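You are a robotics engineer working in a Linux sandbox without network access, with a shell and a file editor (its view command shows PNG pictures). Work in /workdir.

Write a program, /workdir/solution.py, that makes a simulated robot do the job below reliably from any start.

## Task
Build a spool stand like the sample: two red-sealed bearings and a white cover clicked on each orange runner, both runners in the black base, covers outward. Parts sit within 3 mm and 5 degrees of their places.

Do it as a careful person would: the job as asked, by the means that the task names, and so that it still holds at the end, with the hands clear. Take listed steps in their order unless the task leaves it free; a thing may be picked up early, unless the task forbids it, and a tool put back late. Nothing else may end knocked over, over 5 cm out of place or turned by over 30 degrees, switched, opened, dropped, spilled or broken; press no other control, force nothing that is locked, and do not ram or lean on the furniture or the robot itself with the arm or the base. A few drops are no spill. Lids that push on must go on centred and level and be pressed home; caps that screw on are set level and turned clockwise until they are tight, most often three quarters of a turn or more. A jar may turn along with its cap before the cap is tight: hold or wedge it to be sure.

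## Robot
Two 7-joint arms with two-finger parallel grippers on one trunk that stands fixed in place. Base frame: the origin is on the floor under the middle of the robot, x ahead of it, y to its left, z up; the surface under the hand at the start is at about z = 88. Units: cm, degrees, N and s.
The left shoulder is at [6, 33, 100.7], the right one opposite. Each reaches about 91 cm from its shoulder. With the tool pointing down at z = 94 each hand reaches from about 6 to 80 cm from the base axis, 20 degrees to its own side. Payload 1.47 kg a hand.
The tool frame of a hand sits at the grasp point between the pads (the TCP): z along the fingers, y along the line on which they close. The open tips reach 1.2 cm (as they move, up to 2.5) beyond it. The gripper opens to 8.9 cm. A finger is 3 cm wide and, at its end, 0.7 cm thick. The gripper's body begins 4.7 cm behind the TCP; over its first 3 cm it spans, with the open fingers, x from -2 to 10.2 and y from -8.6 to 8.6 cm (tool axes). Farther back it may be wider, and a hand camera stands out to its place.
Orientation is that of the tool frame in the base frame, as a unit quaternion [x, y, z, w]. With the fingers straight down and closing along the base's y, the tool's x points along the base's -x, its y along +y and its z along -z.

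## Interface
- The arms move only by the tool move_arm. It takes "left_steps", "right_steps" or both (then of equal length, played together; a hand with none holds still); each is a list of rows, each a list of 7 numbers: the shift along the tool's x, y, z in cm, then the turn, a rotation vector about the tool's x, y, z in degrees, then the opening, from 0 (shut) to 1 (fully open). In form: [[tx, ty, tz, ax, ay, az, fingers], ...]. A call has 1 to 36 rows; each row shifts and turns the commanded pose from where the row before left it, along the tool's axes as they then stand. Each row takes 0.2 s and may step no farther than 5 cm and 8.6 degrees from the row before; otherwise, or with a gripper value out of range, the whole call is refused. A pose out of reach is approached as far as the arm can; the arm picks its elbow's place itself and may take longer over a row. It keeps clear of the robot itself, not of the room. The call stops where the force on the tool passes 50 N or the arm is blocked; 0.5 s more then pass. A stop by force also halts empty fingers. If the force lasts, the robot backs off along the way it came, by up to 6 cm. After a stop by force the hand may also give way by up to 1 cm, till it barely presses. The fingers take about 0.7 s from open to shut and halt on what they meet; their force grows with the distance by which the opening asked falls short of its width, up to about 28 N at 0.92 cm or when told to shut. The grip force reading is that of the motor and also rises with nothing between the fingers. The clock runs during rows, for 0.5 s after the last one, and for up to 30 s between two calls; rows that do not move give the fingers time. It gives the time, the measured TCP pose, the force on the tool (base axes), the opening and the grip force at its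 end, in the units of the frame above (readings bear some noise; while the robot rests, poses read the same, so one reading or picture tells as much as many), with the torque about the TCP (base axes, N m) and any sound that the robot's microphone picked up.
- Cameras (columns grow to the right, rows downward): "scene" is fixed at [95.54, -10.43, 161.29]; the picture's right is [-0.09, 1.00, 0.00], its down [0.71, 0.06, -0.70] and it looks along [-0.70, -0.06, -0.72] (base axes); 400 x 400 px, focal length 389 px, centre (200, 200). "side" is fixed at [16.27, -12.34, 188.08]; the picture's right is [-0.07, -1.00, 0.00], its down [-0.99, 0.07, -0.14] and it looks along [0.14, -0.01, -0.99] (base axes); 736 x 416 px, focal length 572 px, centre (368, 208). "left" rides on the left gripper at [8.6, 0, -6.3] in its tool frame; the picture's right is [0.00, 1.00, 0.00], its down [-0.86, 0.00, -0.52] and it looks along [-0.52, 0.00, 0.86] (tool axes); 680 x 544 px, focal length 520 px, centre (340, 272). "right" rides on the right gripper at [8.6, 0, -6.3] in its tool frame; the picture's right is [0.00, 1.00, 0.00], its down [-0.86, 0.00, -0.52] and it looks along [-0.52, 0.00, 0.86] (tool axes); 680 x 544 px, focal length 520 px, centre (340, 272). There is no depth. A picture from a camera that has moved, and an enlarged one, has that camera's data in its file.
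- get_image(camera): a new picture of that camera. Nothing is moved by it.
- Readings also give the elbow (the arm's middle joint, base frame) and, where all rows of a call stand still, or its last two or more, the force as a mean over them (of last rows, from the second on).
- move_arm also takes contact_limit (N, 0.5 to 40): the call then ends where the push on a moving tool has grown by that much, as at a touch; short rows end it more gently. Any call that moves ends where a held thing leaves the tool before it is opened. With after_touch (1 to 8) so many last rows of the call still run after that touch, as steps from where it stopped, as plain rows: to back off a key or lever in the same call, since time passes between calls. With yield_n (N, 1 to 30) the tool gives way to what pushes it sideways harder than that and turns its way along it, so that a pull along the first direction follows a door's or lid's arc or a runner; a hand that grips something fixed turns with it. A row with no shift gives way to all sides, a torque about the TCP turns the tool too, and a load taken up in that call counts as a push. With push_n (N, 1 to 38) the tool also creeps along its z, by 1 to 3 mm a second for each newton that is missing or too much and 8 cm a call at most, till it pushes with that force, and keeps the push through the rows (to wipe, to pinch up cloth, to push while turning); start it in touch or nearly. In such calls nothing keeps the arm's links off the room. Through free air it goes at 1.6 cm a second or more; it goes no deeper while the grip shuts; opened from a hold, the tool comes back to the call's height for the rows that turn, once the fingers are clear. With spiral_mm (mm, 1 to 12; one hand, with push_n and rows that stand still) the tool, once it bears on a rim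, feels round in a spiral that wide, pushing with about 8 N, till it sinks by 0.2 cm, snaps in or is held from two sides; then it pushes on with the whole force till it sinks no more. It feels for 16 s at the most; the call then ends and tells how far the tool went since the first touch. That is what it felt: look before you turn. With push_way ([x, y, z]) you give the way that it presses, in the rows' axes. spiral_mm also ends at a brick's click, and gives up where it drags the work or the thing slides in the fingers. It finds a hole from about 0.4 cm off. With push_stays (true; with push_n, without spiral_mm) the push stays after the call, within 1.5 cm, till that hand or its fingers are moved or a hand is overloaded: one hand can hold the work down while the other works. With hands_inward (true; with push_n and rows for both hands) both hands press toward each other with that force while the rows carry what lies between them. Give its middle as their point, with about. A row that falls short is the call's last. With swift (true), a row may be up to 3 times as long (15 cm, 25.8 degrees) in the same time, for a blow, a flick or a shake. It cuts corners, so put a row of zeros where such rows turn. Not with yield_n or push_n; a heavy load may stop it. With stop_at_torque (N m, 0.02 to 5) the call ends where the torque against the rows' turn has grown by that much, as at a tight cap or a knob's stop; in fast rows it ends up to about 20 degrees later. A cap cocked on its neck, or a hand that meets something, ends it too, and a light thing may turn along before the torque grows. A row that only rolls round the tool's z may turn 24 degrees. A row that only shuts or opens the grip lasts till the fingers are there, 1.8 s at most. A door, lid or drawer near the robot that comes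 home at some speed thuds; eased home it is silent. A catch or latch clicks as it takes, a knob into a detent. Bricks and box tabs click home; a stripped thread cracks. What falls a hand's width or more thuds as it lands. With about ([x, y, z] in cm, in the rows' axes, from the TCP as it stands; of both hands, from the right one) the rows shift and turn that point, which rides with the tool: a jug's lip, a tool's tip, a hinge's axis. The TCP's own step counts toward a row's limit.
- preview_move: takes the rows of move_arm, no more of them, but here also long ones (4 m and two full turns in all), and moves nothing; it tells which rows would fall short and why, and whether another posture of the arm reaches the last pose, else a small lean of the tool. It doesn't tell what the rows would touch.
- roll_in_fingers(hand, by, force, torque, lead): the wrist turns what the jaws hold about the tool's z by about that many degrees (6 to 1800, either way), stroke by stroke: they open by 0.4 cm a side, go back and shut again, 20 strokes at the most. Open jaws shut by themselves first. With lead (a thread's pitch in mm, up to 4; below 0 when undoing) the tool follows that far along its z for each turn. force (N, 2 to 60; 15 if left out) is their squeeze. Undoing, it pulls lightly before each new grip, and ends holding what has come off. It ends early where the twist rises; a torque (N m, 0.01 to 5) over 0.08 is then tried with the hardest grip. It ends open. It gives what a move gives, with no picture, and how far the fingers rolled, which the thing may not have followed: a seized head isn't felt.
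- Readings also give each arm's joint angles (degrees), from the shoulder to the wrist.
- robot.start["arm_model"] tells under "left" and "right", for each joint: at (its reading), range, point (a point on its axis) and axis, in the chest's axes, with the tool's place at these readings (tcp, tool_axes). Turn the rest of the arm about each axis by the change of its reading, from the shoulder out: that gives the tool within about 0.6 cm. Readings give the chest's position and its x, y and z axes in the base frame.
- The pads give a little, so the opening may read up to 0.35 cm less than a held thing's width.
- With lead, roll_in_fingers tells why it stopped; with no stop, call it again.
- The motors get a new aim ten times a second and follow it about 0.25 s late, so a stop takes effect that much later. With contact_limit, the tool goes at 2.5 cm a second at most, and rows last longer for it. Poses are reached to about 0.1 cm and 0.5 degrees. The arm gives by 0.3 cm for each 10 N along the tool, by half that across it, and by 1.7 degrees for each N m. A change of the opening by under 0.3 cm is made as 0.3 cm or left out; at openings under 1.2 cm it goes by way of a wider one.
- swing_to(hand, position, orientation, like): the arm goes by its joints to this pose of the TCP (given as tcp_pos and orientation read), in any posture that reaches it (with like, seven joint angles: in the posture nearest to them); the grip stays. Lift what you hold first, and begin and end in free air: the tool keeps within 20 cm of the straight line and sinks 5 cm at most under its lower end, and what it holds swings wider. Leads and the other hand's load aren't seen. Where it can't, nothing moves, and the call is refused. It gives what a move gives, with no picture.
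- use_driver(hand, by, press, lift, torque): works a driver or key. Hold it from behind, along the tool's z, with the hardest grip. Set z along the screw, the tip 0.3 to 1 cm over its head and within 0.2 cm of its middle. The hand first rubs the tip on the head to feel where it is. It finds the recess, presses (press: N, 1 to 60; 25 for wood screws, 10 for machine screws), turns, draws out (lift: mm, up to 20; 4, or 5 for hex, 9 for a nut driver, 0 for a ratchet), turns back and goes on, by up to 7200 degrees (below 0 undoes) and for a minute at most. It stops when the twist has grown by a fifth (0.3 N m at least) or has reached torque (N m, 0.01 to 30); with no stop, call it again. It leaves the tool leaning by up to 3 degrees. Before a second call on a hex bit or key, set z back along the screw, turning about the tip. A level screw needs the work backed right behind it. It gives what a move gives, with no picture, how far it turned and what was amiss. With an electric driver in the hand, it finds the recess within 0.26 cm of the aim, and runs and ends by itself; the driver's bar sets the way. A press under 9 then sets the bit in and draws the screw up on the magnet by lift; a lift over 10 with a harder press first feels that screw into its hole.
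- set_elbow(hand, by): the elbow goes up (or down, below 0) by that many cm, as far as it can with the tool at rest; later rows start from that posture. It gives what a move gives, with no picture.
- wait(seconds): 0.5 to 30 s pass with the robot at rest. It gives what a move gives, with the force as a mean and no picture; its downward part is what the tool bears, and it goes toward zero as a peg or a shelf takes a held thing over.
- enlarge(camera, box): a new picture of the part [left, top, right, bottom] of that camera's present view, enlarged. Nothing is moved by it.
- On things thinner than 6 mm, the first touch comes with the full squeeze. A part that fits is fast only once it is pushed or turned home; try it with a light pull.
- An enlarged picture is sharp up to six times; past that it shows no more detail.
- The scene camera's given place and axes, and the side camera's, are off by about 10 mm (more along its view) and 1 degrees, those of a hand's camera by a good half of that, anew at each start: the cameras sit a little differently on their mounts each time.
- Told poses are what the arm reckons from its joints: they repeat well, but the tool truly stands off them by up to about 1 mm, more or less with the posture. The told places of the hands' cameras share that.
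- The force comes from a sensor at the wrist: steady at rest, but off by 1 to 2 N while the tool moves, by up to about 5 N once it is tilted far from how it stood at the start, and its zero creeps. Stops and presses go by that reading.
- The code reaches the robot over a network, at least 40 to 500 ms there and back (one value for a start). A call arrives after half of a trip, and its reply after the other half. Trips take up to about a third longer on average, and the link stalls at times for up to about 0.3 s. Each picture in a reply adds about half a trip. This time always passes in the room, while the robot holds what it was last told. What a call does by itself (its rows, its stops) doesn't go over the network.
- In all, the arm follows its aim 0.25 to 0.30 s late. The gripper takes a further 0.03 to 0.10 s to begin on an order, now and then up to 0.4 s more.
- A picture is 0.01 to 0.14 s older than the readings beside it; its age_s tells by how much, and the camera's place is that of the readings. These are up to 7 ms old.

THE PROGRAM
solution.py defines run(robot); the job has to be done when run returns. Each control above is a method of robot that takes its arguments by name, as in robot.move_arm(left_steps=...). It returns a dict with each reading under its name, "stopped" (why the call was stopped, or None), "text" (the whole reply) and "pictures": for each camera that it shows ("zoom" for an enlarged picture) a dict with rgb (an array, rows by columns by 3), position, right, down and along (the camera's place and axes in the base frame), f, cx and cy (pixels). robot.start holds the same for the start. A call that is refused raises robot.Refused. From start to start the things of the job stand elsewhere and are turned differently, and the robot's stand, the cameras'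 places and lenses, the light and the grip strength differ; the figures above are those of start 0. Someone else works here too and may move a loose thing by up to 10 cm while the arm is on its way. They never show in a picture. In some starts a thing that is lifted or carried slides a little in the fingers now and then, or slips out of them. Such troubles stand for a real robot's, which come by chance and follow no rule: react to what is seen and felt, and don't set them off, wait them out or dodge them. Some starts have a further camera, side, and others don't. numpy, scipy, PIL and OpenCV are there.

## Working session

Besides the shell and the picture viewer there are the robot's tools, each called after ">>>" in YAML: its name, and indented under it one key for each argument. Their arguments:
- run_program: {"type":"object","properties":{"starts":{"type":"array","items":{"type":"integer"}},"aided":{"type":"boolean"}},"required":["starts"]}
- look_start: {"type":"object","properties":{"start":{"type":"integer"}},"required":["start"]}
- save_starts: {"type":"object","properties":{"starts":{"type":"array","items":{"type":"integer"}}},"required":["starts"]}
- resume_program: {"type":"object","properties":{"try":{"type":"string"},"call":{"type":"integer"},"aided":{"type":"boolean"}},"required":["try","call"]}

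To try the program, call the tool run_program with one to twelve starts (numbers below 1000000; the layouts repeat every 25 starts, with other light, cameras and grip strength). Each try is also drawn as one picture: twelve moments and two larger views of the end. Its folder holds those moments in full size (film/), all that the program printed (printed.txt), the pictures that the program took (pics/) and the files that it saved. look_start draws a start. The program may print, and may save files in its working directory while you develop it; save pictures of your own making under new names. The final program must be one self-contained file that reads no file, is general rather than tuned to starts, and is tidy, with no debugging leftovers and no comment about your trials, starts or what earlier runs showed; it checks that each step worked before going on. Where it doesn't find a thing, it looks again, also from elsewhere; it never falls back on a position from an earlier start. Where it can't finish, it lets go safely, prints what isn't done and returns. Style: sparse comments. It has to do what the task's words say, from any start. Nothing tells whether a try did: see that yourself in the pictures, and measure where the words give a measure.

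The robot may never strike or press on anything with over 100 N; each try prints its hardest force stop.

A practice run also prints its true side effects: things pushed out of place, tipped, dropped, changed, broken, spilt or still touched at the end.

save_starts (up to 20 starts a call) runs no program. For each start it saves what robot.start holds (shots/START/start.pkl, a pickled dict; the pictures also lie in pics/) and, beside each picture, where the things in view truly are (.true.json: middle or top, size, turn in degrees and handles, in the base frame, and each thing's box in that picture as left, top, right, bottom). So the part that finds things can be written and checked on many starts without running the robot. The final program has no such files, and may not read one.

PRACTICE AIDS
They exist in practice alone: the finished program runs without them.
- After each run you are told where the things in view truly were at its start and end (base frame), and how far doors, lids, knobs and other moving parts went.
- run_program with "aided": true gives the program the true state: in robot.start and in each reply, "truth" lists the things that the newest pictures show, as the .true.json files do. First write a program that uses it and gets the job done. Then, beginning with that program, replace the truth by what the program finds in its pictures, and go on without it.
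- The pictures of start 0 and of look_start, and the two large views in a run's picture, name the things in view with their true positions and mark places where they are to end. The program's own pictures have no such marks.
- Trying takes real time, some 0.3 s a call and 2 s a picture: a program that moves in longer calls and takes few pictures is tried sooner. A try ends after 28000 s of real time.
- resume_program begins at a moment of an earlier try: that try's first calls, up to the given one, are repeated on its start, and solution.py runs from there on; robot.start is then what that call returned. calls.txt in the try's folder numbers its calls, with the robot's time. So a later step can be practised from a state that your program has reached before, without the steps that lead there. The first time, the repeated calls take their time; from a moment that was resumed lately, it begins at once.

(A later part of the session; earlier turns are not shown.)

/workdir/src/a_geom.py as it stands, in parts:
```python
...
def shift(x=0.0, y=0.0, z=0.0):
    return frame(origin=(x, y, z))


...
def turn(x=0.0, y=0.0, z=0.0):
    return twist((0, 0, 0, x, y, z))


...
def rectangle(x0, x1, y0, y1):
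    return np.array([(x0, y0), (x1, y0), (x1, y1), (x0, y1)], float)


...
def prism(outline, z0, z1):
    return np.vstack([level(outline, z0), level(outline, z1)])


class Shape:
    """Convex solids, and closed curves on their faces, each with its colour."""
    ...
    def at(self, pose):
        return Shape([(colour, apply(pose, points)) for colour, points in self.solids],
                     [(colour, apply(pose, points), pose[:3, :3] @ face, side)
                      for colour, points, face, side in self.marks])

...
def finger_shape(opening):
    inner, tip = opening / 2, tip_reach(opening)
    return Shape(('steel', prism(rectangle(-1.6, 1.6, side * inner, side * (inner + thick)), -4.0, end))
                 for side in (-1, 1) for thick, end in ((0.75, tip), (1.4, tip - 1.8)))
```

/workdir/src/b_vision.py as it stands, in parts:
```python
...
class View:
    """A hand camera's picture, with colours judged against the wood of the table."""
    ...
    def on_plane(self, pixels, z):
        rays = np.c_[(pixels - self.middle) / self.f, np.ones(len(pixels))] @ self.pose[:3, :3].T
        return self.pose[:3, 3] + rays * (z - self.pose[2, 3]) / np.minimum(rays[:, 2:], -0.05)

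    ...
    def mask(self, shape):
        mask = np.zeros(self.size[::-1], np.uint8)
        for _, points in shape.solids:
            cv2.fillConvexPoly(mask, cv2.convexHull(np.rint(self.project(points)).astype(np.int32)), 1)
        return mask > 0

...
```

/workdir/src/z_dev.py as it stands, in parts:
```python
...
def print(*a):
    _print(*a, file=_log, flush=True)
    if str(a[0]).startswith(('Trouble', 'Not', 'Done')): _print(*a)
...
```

```bash
cd /workdir && cat src/e_job.py
```

```text
# ---------------------------------------------------------------- the job

NEEDED = {'runner': 2, 'cover': 2, 'bearing': 4, 'base': 1}
CAMERA = np.array([8.6, 0.0, -6.3])
CAMERA_LEAN = 31.0
CRUISE = 16.0
IN_HAND = (0.5, 0.1, 0.3, 1, 6, 1)
UNCALIBRATED = (3, 3, 1, 1, 1, 30)
BLOCKED = 10.0


class Workshop:
    """Looking, travelling, picking up and putting down."""

    def __init__(self, robot):
        self.link = Link(robot)
        self.arms = [Arm(self.link, side) for side in ('left', 'right')]
        self.parts, self.floor, self.reserved = [], Floorplan(), []
        self.surveys = [(arm, robot.start['pictures'][arm.side], arm.fingers) for arm in self.arms]

    def other(self, arm):
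        return self.arms[arm is self.arms[0]]

    def all(self, kind):
        return [part for part in self.parts if part.kind == kind]

    def relief(self, *without, extra=()):
        return Relief(self.floor, [p.shape.at(p.pose) for p in self.parts if p not in without] + list(extra))

    # -- travelling

    def posture(self, arm):
        """Brings an elbow that has drifted sideways back up."""
        joints = arm.chain.solve(arm.aim)
        if joints is not None and abs(arm.read('joint angles')[2]) > 40:
            self.link('swing_to', hand=arm.side, position=arm.aim[:3, 3].tolist(), like=joints.tolist(),
                      orientation=Rotation.from_matrix(arm.aim[:3, :3]).as_quat().tolist())
            arm.aim = arm.pose

    def parking(self, arm):
        return shift(30, arm.chain.shoulder[1] + 2 * arm.sign, TABLE + 26) @ turn(z=180) @ DOWN

    def park(self, arm):
        if norm((self.parking(arm) - arm.aim)[:3, 3]) > 2:
            self.travel(arm, self.parking(arm), alone=False)
            self.posture(arm)

    def travel(self, arm, goal, alone=True, settle=0):
        """Up, across and down to the goal, no higher than what stands in the way demands."""
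        if alone:
            self.park(self.other(arm))
        if self.floor.edge is None:
            return arm.move(goal, settle=settle)
        relief = self.relief(arm.load)
        carried = apply(arm.hold, arm.load.shape.points) if arm.load else np.zeros((0, 3))
        for height in TABLE + np.array([6, 8, 10, 13, CRUISE]):
            first, last = (self.lifted(arm, pose, height) for pose in (arm.aim, goal))
            if relief.passable(arm.way_to(last, 2, first), arm.opening, carried):
                break
        for pose in (first, last):
            if min(norm(pose - arm.aim), norm(pose - goal)) > 0.2:
                arm.move(pose)
        arm.move(goal, settle=settle)

    def lifted(self, arm, pose, height):
        """The pose at no less than this height, drawn in where the arm would not reach it."""
        pose = raised(pose, max(height - pose[2, 3], 0))
        inward = (arm.chain.shoulder - pose[:3, 3])[:2]
        while arm.chain.slack(pose) < 0.8:
            pose = shift(*(0.5 * inward / norm(inward))) @ pose
        return pose

    def effort(self, arm, tool, opening, relief, approach=4.0):
        """The cost of working at this pose: strain of the arm and nearness to other things."""
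        above = tool @ shift(z=-approach)
        if min(arm.chain.slack(tool), arm.chain.slack(above)) < 1:
            return np.inf
        return max(relief.crowding(tool, opening), relief.crowding(above, opening)) + arm.chain.strain(tool)

    # -- looking

    def view(self, arm, box=None, of_load=False):
        if box is None:
            picture = self.link('get_image', camera=arm.side)['pictures'][arm.side]
        else:
            picture = self.link('enlarge', camera=arm.side, box=box)['pictures']['zoom']
        blockers = arm.fingers + self.other(arm).fingers
        if arm.load and not of_load:
            blockers += arm.load.shape.at(arm.pose @ arm.hold).plain()
        view = View(picture, arm.correction, blockers, arm.wood)
        view.picture, arm.wood = picture, view.wood
        return view

    def overhead(self, x, y, lean=0):
        """The hand's pose that has its camera high over this place, looking down."""
        return shift(x, y, TABLE + 42) @ turn(y=-lean - CAMERA_LEAN) @ turn(z=180) @ DOWN @ shift(*-CAMERA)

    def survey(self, arm, places):
        for x, y, lean in places:
            self.travel(arm, self.lifted(arm, self.overhead(x, y, lean), 0), settle=2)
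            self.surveys.append((arm, self.view(arm).picture, arm.fingers))

    def take_stock(self, freedom):
        """Finds the parts, and the room between them, in the survey pictures."""
        self.floor, sightings = Floorplan(), []
        for arm, picture, fingers in self.surveys:
            view = View(picture, arm.correction, fingers)
            fits = [(kind, fit) for kind in NEEDED for fit in detect(view, Part(kind), arm.table, freedom)]
            self.floor.carve(view, [fit for _, fit in fits], arm.table)
            sightings += [(fit.score * np.sqrt(fit.count), Part(kind, self.resting(fit.pose))) for kind, fit in fits]
        self.parts = []
        for _, part in sorted(sightings, key=lambda sighting: -sighting[0]):
            fresh = all(norm(part.centre - known.centre) > 2.1 for known in self.parts)
            if fresh and len(self.all(part.kind)) < NEEDED[part.kind]:
                self.parts.append(part)
        return len(self.parts) == sum(NEEDED.values())

    def resting(self, pose):
        return shift(*pose[:2, 3], TABLE) @ turn(z=heading(pose[:3, 0]))

    def explore(self):
        self.take_stock(UNCALIBRATED)
        edge, self.floor.edge = self.floor.edge or 35.0, None
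        self.park(self.arms[0])
        for arm, y in zip(self.arms[::-1], (-25, 10)):
            self.survey(arm, [(max(edge + 11, 36), y, 0), (min(edge + 26, 70), y, 0)])
        if not self.take_stock(UNCALIBRATED):
            for arm, ys in zip(self.arms, ((24, -2), (-12, -34))):
                self.survey(arm, [(self.floor.edge + 18, y, lean) for y in ys for lean in (-10, 15)])
            self.take_stock(UNCALIBRATED)
        for arm in self.arms:
            self.calibrate(arm)
        if not self.take_stock(ON_TABLE):
            raise Trouble('not all parts were found')

    def feel_table(self, arm, near):
        relief = self.relief()
        spots = [np.r_[near[:2] + step, 0] for step in itertools.product(range(-15, 16, 3), repeat=2)]
        spot = min(spots, key=lambda spot: 0.1 * norm(spot[:2] - near[:2]) - min(relief.room(spot), 5))
        tools = [shift(*spot[:2], TABLE + tip_reach(1.5)) @ turn(z=yaw) @ DOWN for yaw in range(0, 360, 30)]
        tool = min(tools, key=lambda tool: self.effort(arm, tool, 1.5, relief))
        arm.set_opening(1.5)
        self.travel(arm, raised(tool, 1.2))
        if arm.move(raised(tool, -1.2), pace=0.1, touch=3)['stopped']:
            arm.table = arm.pose[2, 3] - tip_reach(arm.opening) + 0.03 * arm.read('wrist_force')[2]
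        arm.back_off(4)
        arm.set_opening(FULL_OPENING)

    def calibrate(self, arm):
        """Works out how the hand's camera sits on its mount, by circling a part."""
        middle = np.array([self.floor.edge + 12, 12 * arm.sign - 4])
        for target in sorted(self.all('runner') + self.all('cover'), key=lambda p: norm(p.centre[:2] - middle))[:3]:
            self.feel_table(arm, target.centre)
            outward, views = heading(target.centre - arm.chain.shoulder), []
            for yaw, height, offset in ((-125, 13, (2, 2)), (-60, 16, (1, -3)), (0, 11.5, (2, 0)),
                                        (60, 13, (4, 2)), (125, 16, (3, -2))):
                tool = shift(*target.centre[:2], TABLE + height) @ turn(z=outward + 180 + yaw) @ DOWN
                self.travel(arm, self.lifted(arm, tool @ shift(*-np.array(offset)), 0), settle=3)
                views.append(self.view(arm))
            if self.solve_camera(arm, views):
                return
        raise Trouble(f'the {arm.side} camera could not be calibrated')

    def solve_camera(self, arm, views):
        for freedom in (UNCALIBRATED, (1, 1, 0.2, 0.2, 0.2, 10)):
            groups = []
            for view in views:
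                view.pose = view.told @ arm.correction
                for fit in (fit for kind in NEEDED for fit in detect(view, Part(kind), arm.table, freedom)):
                    group = next((g for g in groups if norm((g[0].pose - fit.pose)[:2, 3]) < 2.1), None)
                    groups.append([fit]) if group is None else group.append(fit)
            groups = [group for group in groups if len(group) > 1]
            if max(map(len, groups), default=0) < 4:
                return False
            arm.correction, miss = camera_correction(groups, arm.table)
        return miss < 1.8

    def look_pose(self, arm, tool, part):
        """A pose, turned like `tool`, from which the part is seen past the fingers and what they hold."""
        relief = self.relief(arm.load)
        wide = arm.load is not None and arm.load.kind != 'bearing'
        aside = (8.5 if part.kind == 'base' else 7.0) if wide else 0
        depth = 7.5 if part.kind == 'bearing' and not arm.load else 11.0
        centred = frame(tool[:3, :3], part.centre)
        options = [(abs(x - 1.5) / 2 + (z - depth) / 3 + abs(abs(y) - aside) / 2, centred @ shift(-x, -y, -z))
                   for x in (1.5, -0.5, 3.5) for y in ((-aside, aside) if wide else (0, -3, 3))
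                   for z in (depth, depth + 3)]
        pose, cost = cheapest((first, lambda p=pose: self.effort(arm, p, arm.opening, relief, 0), pose)
                              for first, pose in options)
        return self.lifted(arm, options[0][1], 0) if pose is None else pose

    def sight(self, arm, view, part):
        """Updates the part's pose from the picture; False if it is not in it."""
        fit = best_fit(view, part.shape, [part.pose], search=part.search)
        if not fit.convincing():
            others = [other.centre for other in self.parts if other is not part and other is not arm.load]
            rest = inv(self.resting(part.pose)) @ part.pose
            fits = [fit for fit in detect(view, part, arm.table, rest=rest)
                    if cdist([apply(fit.pose, SHAPES[part.kind].centre)], others + self.seated()).min() > 1.8]
            if not fits:
                return False
            fit = min(fits, key=lambda fit: norm((fit.pose - part.pose)[:3, 3]))
        part.pose = fit.pose
        return True

    def seated(self):
        return [apply(p.pose @ SEATS[seat], SHAPES[p.mounted[seat].kind].centre)
                for p in self.parts for seat in p.mounted]

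    def inspect(self, arm, tool, part):
        """Measures the part from close by. Raises if it is not where it was."""
        before = part.pose
        self.travel(arm, self.look_pose(arm, tool, part), settle=2)
        if not self.sight(arm, self.view(arm), part):
            self.search(arm, part)
            raise Trouble(f'a {part.kind} was not where it had been')
        moved = inv(before) @ part.pose
        if norm(moved[:3, 3]) > 1.5 or (part.kind != 'bearing' and norm(rotvec(moved)) > 10):
            raise Trouble(f'a {part.kind} has moved')

    def search(self, arm, part):
        x, y = part.centre[:2]
        for dx, dy in ((0, 0), (-10, 12), (8, -12), (8, 12), (-10, -12)):
            place = np.clip(x + dx, 34, self.floor.edge + 32), np.clip(y + dy, -34, 34)
            self.travel(arm, self.lifted(arm, raised(self.overhead(*place), -6), 0), settle=2)
            if self.sight(arm, self.view(arm), part):
                return
        raise Trouble(f'a {part.kind} cannot be found')

    def measure_hold(self, arm):
        """Measures where the held part sits in the fingers."""
        part = arm.load
        small = part.kind == 'bearing'
        view = self.view(arm, [215, 330, 465, 530] if small else None, of_load=True)
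        tool = arm.pose
        guess = tool @ arm.hold
        freedom = np.array(IN_HAND) * (1, 1, 1, 1, 1, not small)
        fit = best_fit(view, part.shape, [guess], freedom, tool[:3, :3], 0.15 if small else 0.4)
        if fit.score < 0.7:
            guesses = [tool @ shift(x, 0, z) @ arm.hold for x in (-0.8, -0.4, 0, 0.4, 0.8) for z in (0, 0.4)]
            wider = best_fit(view, part.shape, guesses, 2 * freedom, tool[:3, :3], 0.25 if small else 0.8)
            fit = max(fit, wider, key=Fit.merit)
        if fit.score < 0.45:
            raise Trouble(f'the {part.kind} cannot be made out in the fingers')
        arm.hold, part.pose = inv(tool) @ fit.pose, fit.pose

    # -- picking up and putting down

    def pick(self, arm, part, grip):
        arm.set_opening(max(grip.opening, 0 if part.kind == 'bearing' else 6))
        self.inspect(arm, part.pose @ grip.tool, part)
        arm.set_opening(grip.opening)
        tool = part.pose @ grip.tool
        arm.move(tool @ shift(z=-3.5))
        arm.move(tool, pace=0.5, settle=1, touch=6)
        if norm((arm.pose - tool)[:3, 3]) > 0.25:
            raise Trouble(f'the fingers met something on the way to a {part.kind}')
        arm.take(part, inv(grip.tool), grip.width)
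        arm.move(self.lifted(arm, arm.aim, arm.aim[2, 3] + 2.5), pace=1.2)

    def put_down(self, arm, pose):
        part = arm.load
        self.travel(arm, raised(pose, 2.5) @ inv(arm.hold))
        self.measure_hold(arm)
        arm.move(raised(pose, 0.8) @ inv(arm.hold))
        arm.move(raised(pose, -0.3) @ inv(arm.hold), pace=0.2, touch=3)
        arm.release()
        part.pose = pose
        arm.back_off(4)

    def takes(self, arm, part, leans=(0,)):
        """The grips with which this hand can take the part, each with its cost, best first."""
        relief = self.relief(part)
        costed = [(grip.cost + self.effort(arm, part.pose @ grip.tool, grip.opening, relief), grip)
                  for grip in grips_for(part, leans)]
        return sorted((take for take in costed if take[0] < BLOCKED), key=lambda take: take[0])

    def any_takes(self, part):
        """Like `takes`, for both hands, leaning the hand as far as is needed to reach the part."""
        found = []
        for arm in self.arms:
            for lean in (0, 12, 22, 32, 42):
                takes = self.takes(arm, part, {lean, -lean})
                found += [(cost, arm, grip) for cost, grip in takes[:4]]
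                if takes:
                    break
        return found

    def best_move(self, part, takes, near, suits, enough=np.inf):
        """The best free pose to carry the part to: within reach of the arms in `near`, and as it `suits`."""
        relief = self.relief(part, extra=self.reserved)
        lying = inv(part.pose)

        def estimate(pose):
            centre = apply(pose, SHAPES[part.kind].centre)
            stretch = sum(max(norm((centre - arm.chain.shoulder)[:2]) - 61, 0) for arm in near)
            to_edge = max(self.floor.edge + 9 - centre[0], 0)
            return norm(centre - part.centre) / 25 + abs(heading((pose @ lying)[:3, 0])) / 250 + stretch / 4 + to_edge / 8

        def carry(pose):
            return min(((cost + self.effort(arm, pose @ grip.tool, grip.opening, relief), arm, grip)
                        for cost, arm, grip in takes), key=lambda way: way[0])

        def rest(pose):
            cost = suits(pose, relief)
            return cost if cost == np.inf else cost + carry(pose)[0]

        yaws = range(0, 360, 90 if part.kind == 'bearing' else 30)
        pose, cost = cheapest(((estimate(pose), lambda pose=pose: rest(pose), pose)
                               for pose in relief.free_poses(part, 1.5, yaws)), enough) if takes else (None, np.inf)
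        return None if pose is None or carry(pose)[0] > BLOCKED + 2 else (*carry(pose)[1:], pose)

    def relocate(self, part, near, suits, enough=np.inf):
        move = self.best_move(part, self.any_takes(part), near, suits, enough)
        if move:
            arm, grip, pose = move
            self.pick(arm, part, grip)
            self.put_down(arm, pose)
        return bool(move)

    def drag(self, arm, part, goal):
        """Slides a part that is too far off to grip by pressing on it with the shut fingers."""
        relief = self.relief(part)
        top = apply(part.pose, SHAPES[part.kind].centre * (1, 1, 2))
        outward = heading(top - arm.chain.shoulder)
        leaning = [shift(*top) @ turn(z=outward + 180) @ DOWN @ turn(y=lean) @ shift(1.5, 0, -tip_reach(0))
                   for lean in range(15, 56, 5)]
        tool = next((tool for tool in leaning if self.effort(arm, tool, 0.0, relief) < BLOCKED), None)
        if tool is None:
            raise Trouble(f'the {part.kind} is out of reach')
        arm.set_opening(0)
        local = inv(part.pose) @ tool
        self.inspect(arm, tool, part)
        tool = part.pose @ local
        self.travel(arm, raised(tool, 1.5))
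        arm.move(raised(tool, -0.5), pace=0.15, touch=3)
        way = (goal - part.pose)[:2, 3]
        arm.move(shift(*way, -0.25) @ arm.aim, pace=0.6)
        arm.move(raised(arm.aim, 4))
        part.pose = shift(*way) @ part.pose
        self.search(arm, part)
```

```bash
cd /workdir && cat src/f_build.py src/z_dev.py build.sh dv.py; ls runs/007_start2 runs/007_start2/pics
```

```text
ENGAGEMENT = {'bearing': PEG_TOP - BEARING_SEAT, 'cover': PEG_TOP - COVER_SEAT, 'runner': TONGUE}
NUDGES = ((0, 0), (0, 0), (0.09, 0), (-0.09, 0), (0, 0.09), (0, -0.09))
EXTRA_CARRY = 3.0


def seat_tools(seat):
    """Poses of the hand, in the runner's frame, that bring a bearing or the cover to its seat."""
    if seat == 'cover':
        return [shift(0, WIDTH / 2, COVER_SEAT + 0.15 + tip_reach(WIDTH)) @ turn(z=flip) @ DOWN for flip in (0, 180)]
    side = np.sign(SEATS[seat][0, 3])
    return [raised(SEATS[seat], 0.12 + tip_reach(2 * BEARING_RADIUS)) @ turn(z=side * slant + flip) @ DOWN
            for slant in (22, 40) for flip in (0, 180)]


class Builder(Workshop):
    """The steps of the assembly."""

    @property
    def base(self):
        return self.all('base')[0]

    @property
    def taker(self):
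        """The hand that sets the runners into the base."""
        return min(self.arms, key=lambda arm: norm(self.base.centre - arm.chain.shoulder))

    def empty_seats(self, runner):
        return [seat for seat in ('axle 1', 'axle 2', 'cover') if seat not in runner.mounted]

    def seat_effort(self, arm, pose, seat, relief):
        opening = 4.8 if seat == 'cover' else 3.2
        return min(self.effort(arm, pose @ tool, opening, relief) for tool in seat_tools(seat))

    def end_grips(self, runner):
        return list(grips_across(runner, (-4.2, 4.2), (0,)))

    # -- where the work is done

    def place_runner(self, runner):
        """Carries a runner to a better spot if that saves trouble later."""
        giver, ends = self.other(self.taker), self.end_grips(runner)
        stock = {kind: sorted(self.all(kind), key=lambda part: norm(part.centre - runner.centre))
                 for kind in ('bearing', 'cover')}
        hands = {}
        for seat in self.empty_seats(runner):
            item = stock['cover' if seat == 'cover' else 'bearing'].pop(0)
            hands[seat] = [arm for arm in self.arms if self.takes(arm, item)] or self.arms

        def suits(pose, relief):
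            cost = min(EXTRA_CARRY, *(self.effort(giver, pose @ grip.tool, grip.opening, relief) for grip in ends))
            for seat, able in hands.items():
                cost += min(self.seat_effort(arm, pose, seat, relief) + EXTRA_CARRY * (arm not in able)
                            for arm in self.arms)
            return cost

        in_the_way = self.reserved and Relief(self.floor, self.reserved).room(apply(runner.pose, runner.shape.points)).min() < 0.5
        staying = suits(runner.pose, self.relief(runner)) + 2 * EXTRA_CARRY * bool(in_the_way)
        return staying > EXTRA_CARRY and self.relocate(runner, self.arms, suits, staying - 1.0)

    def slot_effort(self, arm, pose, slot, relief):
        return min(self.effort(arm, pose @ SEATS[slot] @ upright_grip(0, flip), 3.4, relief) for flip in (0, 180))

    def base_effort(self, pose, relief):
        return max(self.slot_effort(self.taker, pose, slot, relief) for slot in ('slot 1', 'slot 2'))

    def base_lanes(self):
        """Poses within reach to which the base could be slid, each with the shape that it would sweep."""
        base, shoulder = self.base, self.taker.chain.shoulder
        for swerve in (0, -20, 20, -40, 40):
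            step = apply(turn(z=heading(shoulder - base.centre) + swerve), (1, 0, 0))
            for distance in range(2, 32):
                if norm((base.centre + distance * step - shoulder)[:2]) < 64:
                    goal = shift(*(distance * step)) @ base.pose
                    swept = np.vstack([apply(pose, SHAPES['base'].points) for pose in (base.pose, goal)])
                    yield goal, Shape([('black', swept)])
                    break

    def place_base(self):
        base = self.base
        if self.relocate(base, [self.taker], self.base_effort, BLOCKED):
            return
        relief = self.relief(base)

        def room(lane):
            hull = cv2.convexHull(np.float32(lane[1].points[:, :2]))[:, 0]
            return min(relief.room(along_curve(hull, hull, 0.5)[0]).min(), 1.5)

        goal, _ = max(self.base_lanes(), key=room)
        self.drag(self.taker, base, goal)

    # -- mounting

    def mount(self, arm, holder, seat, spin=0):
        """Lowers the held part onto its seat; returns how far above the seat it came to rest."""
        part = arm.load
        engagement = ENGAGEMENT[part.kind]

        def tool(above, nudge=(0, 0)):
            return raised(holder.pose @ shift(*nudge) @ SEATS[seat] @ turn(z=spin), above) @ inv(arm.hold)

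        for nudge in NUDGES:
            self.inspect(arm, tool(0), holder)
            self.measure_hold(arm)
            self.travel(arm, tool(engagement + 0.9), settle=2)
            self.measure_hold(arm)
            arm.move_exactly(tool(engagement + 0.2, nudge))
            arm.move(tool(-0.25, nudge), pace=0.15, touch=8)
            gap = (arm.pose - tool(0))[2, 3]
            if gap < engagement - 0.25:
                return gap
            arm.move(raised(arm.aim, 2))
        raise Trouble(f'the {part.kind} does not go onto its seat')

    def fit_out(self, runner, seat):
        """Puts a bearing or a cover on the runner, or brings one a step nearer to that."""
        relief = self.relief(runner)
        efforts = {arm: self.seat_effort(arm, runner.pose, seat, relief) for arm in self.arms}
        items = self.all('cover' if seat == 'cover' else 'bearing')
        options = []
        for arm, item in itertools.product([arm for arm in self.arms if efforts[arm] < BLOCKED], items):
            swap = 0.5 * (norm((self.parking(arm) - arm.aim)[:3, 3]) < 2)
            for cost, grip in self.takes(arm, item)[:4]:
                cost += swap + norm(item.centre - runner.centre) / 30
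                if seat == 'cover':
                    cost += self.effort(arm, runner.pose @ SEATS[seat] @ grip.tool, grip.opening, relief)
                else:
                    cost += efforts[arm]
                options.append((cost, arm, item, grip))
        cost, arm, item, grip = min(options, key=lambda option: option[0], default=(np.inf, None, None, None))
        if cost > BLOCKED:
            return self.bring_near(min(self.arms, key=efforts.get), items, runner)
        self.pick(arm, item, grip)
        self.seat_item(arm, runner, seat)

    def bring_near(self, arm, items, runner):
        def suits(pose, relief):
            return min(self.effort(arm, pose @ grip.tool, grip.opening, relief) for grip in grips)

        for item in sorted(items, key=lambda item: norm(item.centre - runner.centre)):
            grips = grips_for(item)[::4] if item.kind == 'bearing' else grips_for(item)[:2]
            if self.relocate(item, [arm], suits):
                return
        raise Trouble(f'no {items[0].kind} can be brought to the runner')

    def seat_item(self, arm, runner, seat):
        item, spin = arm.load, 0
        if item.kind == 'bearing':
            relief = self.relief(runner, item)
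            tool = min(seat_tools(seat), key=lambda tool: self.effort(arm, runner.pose @ tool, 3.2, relief))
            spin = heading(tool[:3, 0]) - heading(inv(arm.hold)[:3, 0])
        self.mount(arm, runner, seat, spin)
        if item.kind == 'cover':
            arm.move(raised(arm.aim, -1.2), pace=0.15, touch=20)
        arm.release(0.8)
        self.parts.remove(item)
        runner.mounted[seat] = item
        arm.move(raised(arm.aim, 3))
        if item.kind == 'cover':
            self.press(arm, runner, (0, 2.15, COVER_SEAT + PLATE + RIB), 0.0)
        self.inspect(arm, arm.aim, runner)

    def press(self, arm, holder, point, opening):
        """Pushes down with the finger tips; returns how far above the point they stop."""
        arm.set_opening(opening)
        tool = frame(arm.aim[:3, :3], apply(holder.pose, point)) @ shift(z=-tip_reach(opening))
        arm.move(raised(tool, 1.2))
        for force in (4, 10, 20, 30, 40):
            arm.move(raised(tool, -1.6), pace=0.12, touch=force)
            print('    pressed', force, round((arm.pose - tool)[2, 3], 3))
            arm.move(raised(arm.pose, 0.3))
        arm.move(raised(tool, 3))

    # -- standing a runner up

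    def meeting_poses(self, runner, giver):
        """Poses of the runner in the air, rolled so that each hand leans to its own side."""
        relief = self.relief(runner)
        edge_up = np.array([0, -giver.sign, 1]) / np.sqrt(2)
        face_up = np.sign(runner.pose[2, 2]) * np.array([0, giver.sign, 1]) / np.sqrt(2)
        rolled = frame(np.column_stack([np.cross(edge_up, face_up), edge_up, face_up]))
        for x, y in itertools.product(np.arange(max(self.floor.edge + 10, 42), 64, 4), range(-16, 13, 4)):
            for swing in (0, -25, 25, -45, 45):
                cost = abs(swing) / 60 + abs(y + 2) / 20 + abs(x - 52) / 25 + max(7 - relief.room((x, y)), 0) / 5
                yield cost, shift(x, y, TABLE + 7.5) @ turn(z=swing) @ rolled

    def stand_up(self, runner):
        base, taker = self.base, self.taker
        giver = self.other(taker)
        if self.base_effort(base.pose, self.relief(base)) > 2 * EXTRA_CARRY:
            return self.place_base()
        relief, ends = self.relief(runner), self.end_grips(runner)
        meetings = list(self.meeting_poses(runner, giver))
        options = []
        for grip, slot, flip in itertools.product(ends, [s for s in ('slot 1', 'slot 2') if s not in base.mounted], (0, 180)):
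            upright = upright_grip(-0.7 * np.sign(grip.tool[0, 3]), flip)
            cost = (self.effort(giver, runner.pose @ grip.tool, grip.opening, relief)
                    + self.effort(taker, base.pose @ SEATS[slot] @ upright, 3.4, self.relief(runner, base)))

            def rest(pose, grip=grip, upright=upright):
                return self.effort(giver, pose @ grip.tool, grip.opening, relief) + self.effort(taker, pose @ upright, 4.5, relief)

            if cost < BLOCKED:
                pose, more = cheapest(((first, lambda pose=pose: rest(pose), pose) for first, pose in meetings), BLOCKED, 120)
                if pose is not None:
                    options.append((cost + more, grip, slot, upright, pose))
        if not options:
            def suits(pose, relief):
                return max(min(self.effort(giver, pose @ grip.tool, grip.opening, relief) for grip in ends[i::2]) for i in (0, 1))

            if not self.relocate(runner, [giver], suits):
                raise Trouble('the runner cannot be handed over')
            return
        _, grip, slot, upright, meeting = min(options, key=lambda option: option[0])
        self.pick(giver, runner, grip)
        self.hand_over(giver, taker, meeting, upright, COVER_SEAT + PLATE + RIB)
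        self.seat_runner(taker, slot)

    def hand_over(self, giver, taker, meeting, grip, width):
        part = giver.load
        self.measure_hold(giver)
        self.travel(giver, meeting @ inv(giver.hold), settle=2)
        self.measure_hold(giver)
        taker.set_opening(width + 2.0)
        self.travel(taker, part.pose @ grip @ shift(z=-8), alone=False, settle=2)
        self.measure_hold(giver)
        fit = best_fit(self.view(taker), part.shape, [part.pose], (0.3, 0.3, 0.3, 0.5, 0.5, 0.5), search=0.5)
        tool = (fit.pose if fit.score > 0.5 else part.pose) @ grip
        taker.move(tool, pace=0.6, settle=1, touch=6)
        if norm((taker.pose - tool)[:3, 3]) > 0.4:
            raise Trouble('the second hand did not get to the part')
        taker.take(part, inv(grip), width)
        giver.release(1.6)
        giver.back_off(8)
        self.park(giver)
        self.measure_hold(taker)

    def seat_runner(self, arm, slot):
        runner, base = arm.load, self.base
        self.mount(arm, base, slot)
        arm.move(raised(arm.aim, -1.5), pace=0.15, touch=20)
        arm.release(0.7)
        self.parts.remove(runner)
        base.mounted[slot] = runner
        arm.move(raised(arm.aim, 5))
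        self.press(arm, base, apply(SEATS[slot], (0, WIDTH, 1.2)), 0.9)
        self.inspect(arm, arm.aim, base)

    # -- the whole

    def next_step(self):
        runners = sorted(self.all('runner'), key=lambda runner: (-len(runner.mounted), runner.centre[0]))
        for runner in runners:
            if self.empty_seats(runner):
                if runner.mounted or not self.place_runner(runner):
                    self.fit_out(runner, self.empty_seats(runner)[0])
                return
        self.reserved = []
        self.stand_up(runners[0])

    def build(self):
        self.explore()
        if self.base_effort(self.base.pose, self.relief(self.base)) == np.inf:
            self.reserved = [next(self.base_lanes())[1]]
        troubles = 0
        for _ in range(40):
            if not self.all('runner'):
                break
            try:
                self.next_step()
            except Trouble as trouble:
                print('Trouble:', trouble)
                troubles += 1
                if troubles > 3 or any(arm.load for arm in self.arms):
                    raise
                for arm in self.arms:
                    self.park(arm)
        for arm in self.arms:
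            self.park(arm)


def run(robot):
    try:
        Builder(robot).build()
    except Trouble as trouble:
        print('Not finished:', trouble)


# ---- development hooks
import pickle, time, sys, traceback
np.set_printoptions(suppress=True, precision=2, linewidth=200)
_log = open('log.txt', 'w'); _views = []; _fits = []; _print = print
def print(*a):
    _print(*a, file=_log, flush=True)
    if str(a[0]).startswith(('Trouble', 'Not', 'Done')): _print(*a)
def _f(T): return f"({T[0,3]:.2f},{T[1,3]:.2f},{T[2,3]:.2f} y{heading(T[:3,0]):.1f} t{angle_between(T[:3,2],UP):.1f})"
def _d(a):
    if isinstance(a, Arm): return a.side[0].upper()
    if isinstance(a, Part): return a.kind + _f(a.pose)
    if isinstance(a, Grip): return f'grip(w{a.width:.2f} lean{a.lean} x{a.tool[0,3]:.1f})'
    if isinstance(a, np.ndarray) and a.shape == (4, 4): return _f(a)
    return a if isinstance(a, str) else ''
_call = Link.__call__; _n = [0]
def _c(self, control, **k):
    r = _call(self, control, **k); _n[0] += 1
    if control in ('move_arm', 'swing_to', 'set_elbow'):
        for h in ('left', 'right'):
            if h + '_steps' in k or k.get('hand') == h:
                ex = {a: v for a, v in r.items() if not a.startswith(('left', 'right', 'chest', 'stopped')) and a not in ('text', 'pictures', 'truth', 'time')}
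                st = r['stopped'] or ''
                st = 'TOUCH' if 'as much as was asked' in st else st[:130]
                T = frame(Rotation.from_quat(r[h+'_orientation']).as_matrix(), r[h+'_tcp_pos']); j = r[h+'_joint angles']
                print(f"      #{_n[0]} {r['time']} {control[:5]} {h[0]} {_f(T)} F{r[h+'_wrist_force']} w{r[h+'_grip_width']} j3={j[2]:.0f} j7={j[6]:.0f} ez{r[h+'_elbow'][2]:.0f}", k.get('contact_limit', ''), st, ex or '')
    return r
Link.__call__ = _c
def _wrap(cls, name):
    fn = getattr(cls, name)
    def w(self, *a, **k):
        print('>', name, *[_d(x) for x in a]); out = fn(self, *a, **k)
        if name in ('calibrate',): print('  cam', a[0].correction[:3, 3], rotvec(a[0].correction), 'table', round(a[0].table, 3))
        if name == 'take_stock': print('  edge', self.floor.edge, *[_d(p) for p in self.parts]); cv2.imwrite('floor.png', np.uint8(self.relief().heights * 20)[::-1, ::-1])
        if name == 'mount': print('  gap', round(out, 3))
        return out
    setattr(cls, name, w)
for _m in 'take_stock calibrate pick put_down drag search mount press hand_over place_base stand_up bring_near'.split():
    if hasattr(Builder, _m): _wrap(Builder, _m)
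_view = Workshop.view
def _v(self, arm, *a, **k):
    v = _view(self, arm, *a, **k); v.n = _n[0]; return v
Workshop.view = _v
_best = best_fit
def best_fit(view, shape, guesses, *a, **k):
    fit = _best(view, shape, guesses, *a, **k); who = sys._getframe(1).f_code.co_name
    if who != 'detect' and hasattr(view, 'n'):
        d = inv(guesses[0]) @ fit.pose
        print(f'    fit#{view.n} {who} {_f(fit.pose)} d{d[:3,3]}{rotvec(d)} s{fit.score:.2f} n{fit.count}')
        im = cv2.cvtColor(np.asarray(view.picture['rgb'], np.uint8), cv2.COLOR_RGB2BGR)
        for u in view.project(apply(fit.pose, visible_edges(view, shape, fit.pose)[0])): cv2.circle(im, tuple(int(x) for x in np.rint(u)), 1, (255, 0, 0), -1)
        if fit.count:
            for u in fit.targets: cv2.circle(im, tuple(int(x) for x in np.rint(u)), 1, (0, 255, 0), -1)
        cv2.imwrite(f'fit{view.n:04d}.jpg', im, [1, 88])
        _fits.append(dict(n=view.n, who=who, pic={**view.picture, 'rgb': cv2.imencode('.png', np.asarray(view.picture['rgb'], np.uint8))[1]}, pose=view.pose, wood=view.wood, blockers=(view.blockers.solids,), shape=(shape.solids, shape.marks), guesses=guesses, a=a, k=k, out=fit.pose))
    return fit
_run = run
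def run(robot):
    try: _run(robot)
    except Exception: print('Not: crash', traceback.format_exc()[-900:])
    finally: pickle.dump(_fits[-60:], open('fits.pkl', 'wb')); _print('calls', _n[0], 'cpu', round(time.process_time()))
#!/bin/bash
cd /workdir
if [ "$1" = final ]; then cat src/[a-y]_*.py > solution.py; else cat src/[a-z]_*.py > solution.py; fi
python3 -m py_compile solution.py
import pickle,glob,time,sys
exec(''.join(open(f).read() for f in sorted(glob.glob('src/[a-y]_*.py'))))
np.set_printoptions(suppress=True,precision=3,linewidth=200)
KIND={'runner':'runner','runner cover':'cover','stand base':'base','red-sealed bearing':'bearing'}
def tpose(t):
    k=KIND[t['name']];c=SHAPES[k].centre
    return k,shift(*t['centre'][:2],88)@turn(z=t['yaw'])@shift(-c[0],-c[1])
def draw(rgb,view,items):
    im=cv2.cvtColor(np.asarray(rgb,np.uint8),cv2.COLOR_RGB2BGR)
    for shape,pose in items:
        p,n,c=visible_edges(view,shape,pose)
        for u in view.project(apply(pose,p)): cv2.circle(im,tuple(np.rint(u).astype(int)),1,(0,255,0),-1)
    return im
runs/007_start2:
calls.txt
film
film.png
fits.pkl
floor.png
log.txt
pics
printed.txt
solution.py

runs/007_start2/pics:
000_left.json
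000_left.png
000_right.json
000_right.png
000_scene.json
000_scene.png
000_side.json
000_side.png
005_right.json
005_right.png
007_right.json
007_right.png
011_left.json
011_left.png
013_left.json
013_left.png
```

View /workdir/runs/007_start2/floor.png

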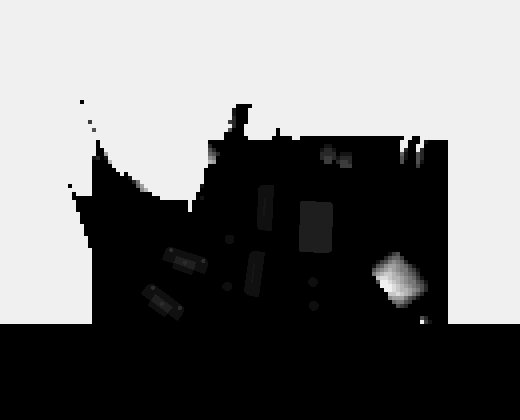

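```bash
cd /workdir && python3 mont.py v/m.png 3 0.7 runs/007_start2/pics/000_left.png runs/007_start2/pics/000_right.png runs/007_start2/pics/005_right.png runs/007_start2/pics/007_right.png runs/007_start2/pics/011_left.png runs/007_start2/pics/013_left.png; cat mont.py
```

```text
import cv2,sys,numpy as np
# mont.py out cols scale files...
out,cols,sc=sys.argv[1],int(sys.argv[2]),float(sys.argv[3])
ims=[cv2.imread(f) for f in sys.argv[4:]]
h=max(i.shape[0] for i in ims);w=max(i.shape[1] for i in ims)
res=[]
for f,i in zip(sys.argv[4:],ims):
    c=np.zeros((h,w,3),np.uint8);c[:i.shape[0],:i.shape[1]]=i
    c=cv2.resize(c,None,fx=sc,fy=sc,interpolation=cv2.INTER_AREA)
    cv2.putText(c,f.split('/')[-1][:-4],(3,12),0,.4,(0,255,255),1);res.append(c)
while len(res)%cols: res.append(np.zeros_like(res[0]))
cv2.imwrite(out,np.vstack([np.hstack(res[i:i+cols]) for i in range(0,len(res),cols)]))
build.sh [final] ; dev run writes runs/X/log.txt, fitNNNN.jpg, floor.png, fits.pkl; dv.py = offline import; t4.py detector regression; mont.py out cols scale files
```

View /workdir/v/m.png

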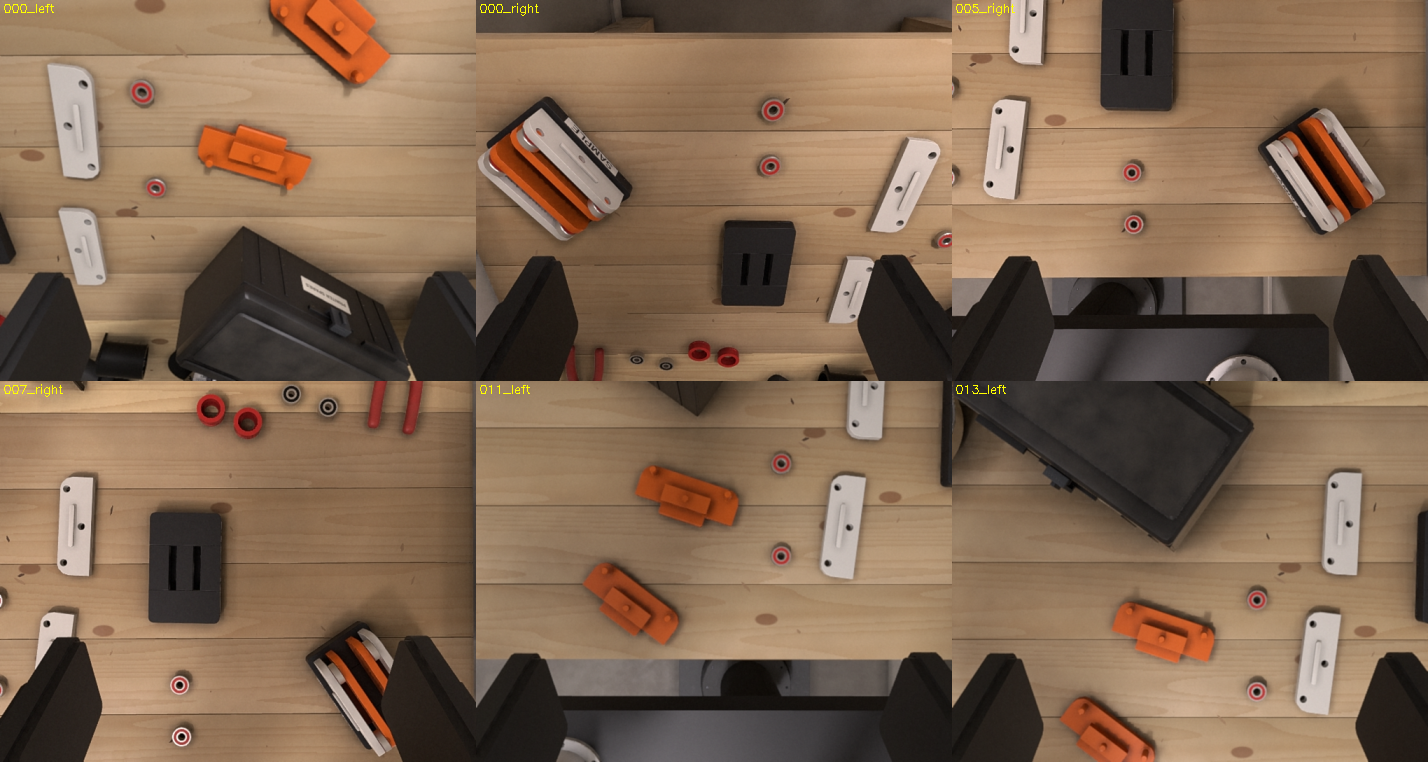

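```bash
cd /workdir && python3 -c "
import json
for t in json.load(open('shots/2/pics/000_scene.true.json')) if __import__('os').path.exists('shots/2/pics/000_scene.true.json') else []: print(t)
"; ls shots/2 shots/2/pics
```

```text
time_s
things
shots/2:
pics
start.pkl

shots/2/pics:
000_left.json
000_left.png
000_left.true.json
000_right.json
000_right.png
000_right.true.json
000_scene.json
000_scene.png
000_scene.true.json
000_side.json
000_side.png
000_side.true.json
```

```bash
cd /workdir && python3 -c "
import json
for t in json.load(open('shots/2/pics/000_side.true.json'))['things']: print({k:v for k,v in t.items() if k!='box'})
" | cut -c1-260
cat > t5.py <<'E'
from dv import *
import json
from PIL import Image
def load(p):
    j=json.load(open(p+'.json')); j['rgb']=np.array(Image.open(p+'.png').convert('RGB')); return j
ims=[]
for n in ['000_left','011_left','013_left']:
    pic=load('runs/007_start2/pics/'+n); print({k:v for k,v in pic.items() if k!='rgb'})
    v=View(pic,np.eye(4),finger_shape(8).at(shift(z=500)))
    ims.append(np.uint8(v.likeness['wood']*255))
cv2.imwrite('v/m.png',np.hstack(ims))
E
python3 t5.py
```

```text
{'name': 'stand base', 'centre': [53.0, -19.1, 88.7], 'size': [12.4, 8.0, 1.5], 'yaw': -1.0, 'tilt': 0, 'foot_top_z': [88.0, 89.5]}
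{'name': 'runner', 'centre': [33.6, 19.6, 89.1], 'size': [11.2, 4.8, 2.2], 'yaw': -127.0, 'tilt': 0, 'foot_top_z': [88.0, 90.2]}
{'name': 'red-sealed bearing', 'centre': [33.7, -18.5, 88.3], 'size': [2.2, 2.2, 0.7], 'yaw': 28.0, 'tilt': 0, 'foot_top_z': [88.0, 88.7]}
{'name': 'red-sealed bearing', 'centre': [49.3, 2.9, 88.3], 'size': [2.2, 2.2, 0.7], 'yaw': 44.0, 'tilt': 0, 'foot_top_z': [88.0, 88.7]}
{'name': 'runner', 'centre': [45.4, 13.3, 89.1], 'size': [11.2, 4.8, 2.2], 'yaw': -108.0, 'tilt': 0, 'foot_top_z': [88.0, 90.2]}
{'name': 'red-sealed bearing', 'centre': [39.6, -18.3, 88.3], 'size': [2.2, 2.2, 0.7], 'yaw': 5.0, 'tilt': 0, 'foot_top_z': [88.0, 88.7]}
{'name': 'red-sealed bearing', 'centre': [39.1, 2.9, 88.3], 'size': [2.2, 2.2, 0.7], 'yaw': 96.0, 'tilt': 0, 'foot_top_z': [88.0, 88.7]}
{'name': 'runner cover', 'centre': [42.4, -3.9, 88.5], 'size': [11.2, 3.7, 1.1], 'yaw': -7.0, 'tilt': 0, 'foot_top_z': [88.0, 89.1]}
{'name': 'runner cover', 'centre': [57.8, -6.5, 88.5], 'size': [11.2, 3.7, 1.1], 'yaw': -3.0, 'tilt': 0, 'foot_top_z': [88.0, 89.1]}
{'name': 'sample stand', 'centre': [39.6, -39.4, 90.8], 'size': [12.4, 8.0, 5.5], 'yaw': -146.0, 'tilt': 0, 'foot_top_z': [88.0, 93.5]}
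{'name': 'spares case latch', 'centre': [60.6, 22.0, 96.5], 'handles': [[60.2, 22.3, 96.5]], 'moves': 'slides', 'axis': [-0.58, -0.82, 0.0], 'now': 0.0, 'shut_open': [0.0, 2.6]}
{'name': 'spares case lid', 'centre': [66.6, 17.7, 97.7], 'handles': [[64.3, 26.7, 97.4]], 'moves': 'turns', 'axis': [0.58, 0.82, 0.0], 'pivot': [72.1, 13.9, 96.8], 'now': -0.0, 'shut_open': [0.0, 96.0]}
{'name': 'spares case', 'centre': [66.4, 17.9, 92.4], 'size': [23.0, 13.4, 8.8], 'yaw': -125.0, 'tilt': 0, 'foot_top_z': [88.0, 96.8]}
{'name': 'printer door', 'centre': [79.3, 2.9, 105.3], 'handles': [[70.7, 7.0, 104.0]], 'moves': 'turns', 'axis': [0.0, 0.0, 1.0], 'pivot': [89.4, -3.3, 88.0], 'now': 57.1, 'shut_open': [0.0, 100.0]}
{'position': [28.74, 11.95, 122.23], 'right': [0.0014, 1.0, 0.0018], 'down': [0.856, -0.002, 0.517], 'along': [0.517, 0.0009, -0.856], 'f': 520.1, 'cx': 340.0, 'cy': 272.0, 'age_s': 0.023}
{'position': [38.11, 10.07, 129.85], 'right': [0.003, -1.0, -0.0016], 'down': [-1.0, -0.003, 0.0027], 'along': [-0.0027, 0.0016, -1.0], 'f': 520.1, 'cx': 340.0, 'cy': 272.0, 'age_s': 0.046}
{'position': [53.16, 10.07, 129.96], 'right': [0.0028, -1.0, -0.0016], 'down': [-1.0, -0.0028, 0.0026], 'along': [-0.0026, 0.0016, -1.0], 'f': 520.1, 'cx': 340.0, 'cy': 272.0, 'age_s': 0.038}
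```

View /workdir/v/m.png

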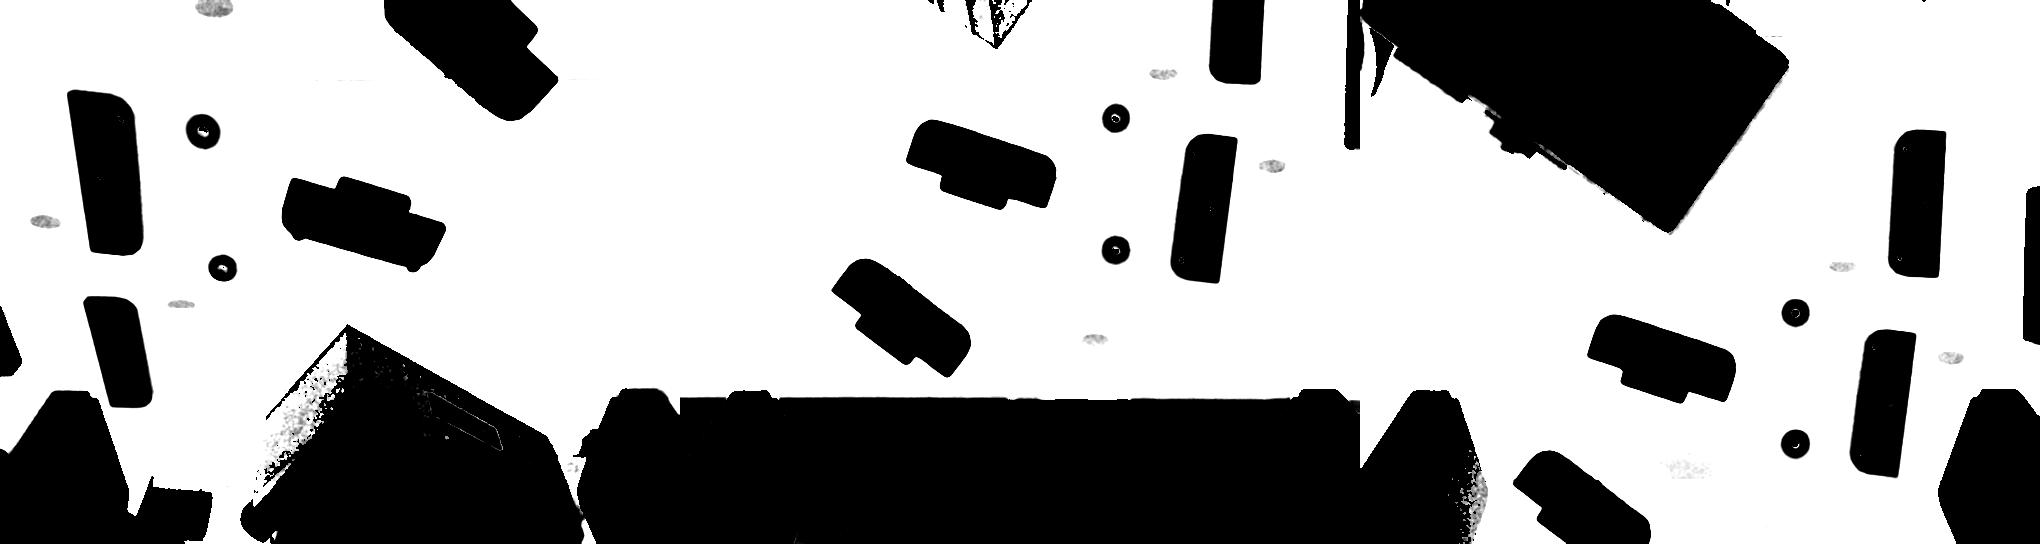

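```bash
cd /workdir && cat > t5.py <<'E'
from dv import *
import json
from PIL import Image
def load(p):
    j=json.load(open(p+'.json')); j['rgb']=np.array(Image.open(p+'.png').convert('RGB')); return j
for s in range(25):
    things={ (t['name'],tuple(t['centre'])):t for c in ('scene','left','right') for t in json.load(open(f'shots/{s}/pics/000_{c}.true.json'))['things']}
    case=[t for t in things.values() if t['name']=='spares case'][0]
    box=Shape([('x',prism(rectangle(-case['size'][0]/2+1.5,case['size'][0]/2-1.5,-case['size'][1]/2+1.5,case['size'][1]/2-1.5),1,8))]).at(shift(*case['centre'][:2],88)@turn(z=case['yaw']))
    big=Shape([('x',prism(rectangle(-case['size'][0]/2-1.5,case['size'][0]/2+1.5,-case['size'][1]/2-1.5,case['size'][1]/2+1.5),0,11.5))]).at(shift(*case['centre'][:2],88)@turn(z=case['yaw']))
    out=f'{s}'
    for c in ('left','right'):
        pic=load(f'shots/{s}/pics/000_{c}')
        v=View(pic,np.eye(4),finger_shape(8).at(shift(z=500)))
        g=np.log(cv2.GaussianBlur(np.float32(pic['rgb']),(0,0),0.8)[...,1]+6)-v.wood[2]
        w=v.likeness['wood']>0.5; w[380:]=False
        m=v.mask(box)&w
        px=np.argwhere(w&~v.mask(big))[::5]; P=v.on_plane(px[:,::-1],88); px=px[(P[:,0]>44)&(P[:,0]<70)]
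        out+=f' | {c[0]} case n{m.sum():5d} '+(str(np.percentile(g[m],[50,99]).round(2)) if m.sum()>50 else '')+' wood '+(str(np.percentile(g[px[:,0],px[:,1]],[0.5,3]).round(2)) if len(px)>50 else '')
    print(out)
E
python3 t5.py
```

```text
0 | l case n 2487 [-1.06 -0.73] wood [-0.83 -0.55] | r case n    0  wood [-0.63 -0.51]Traceback (most recent call last):
  File "/workdir/t5.py", line 8, in <module>
    case=[t for t in things.values() if t['name']=='spares case'][0]
         ~~~~~~~~~~~~~~~~~~~~~~~~~~~~~~~~~~~~~~~~~~~~~~~~~~~~~~~~^^^
IndexError: list index out of range
```

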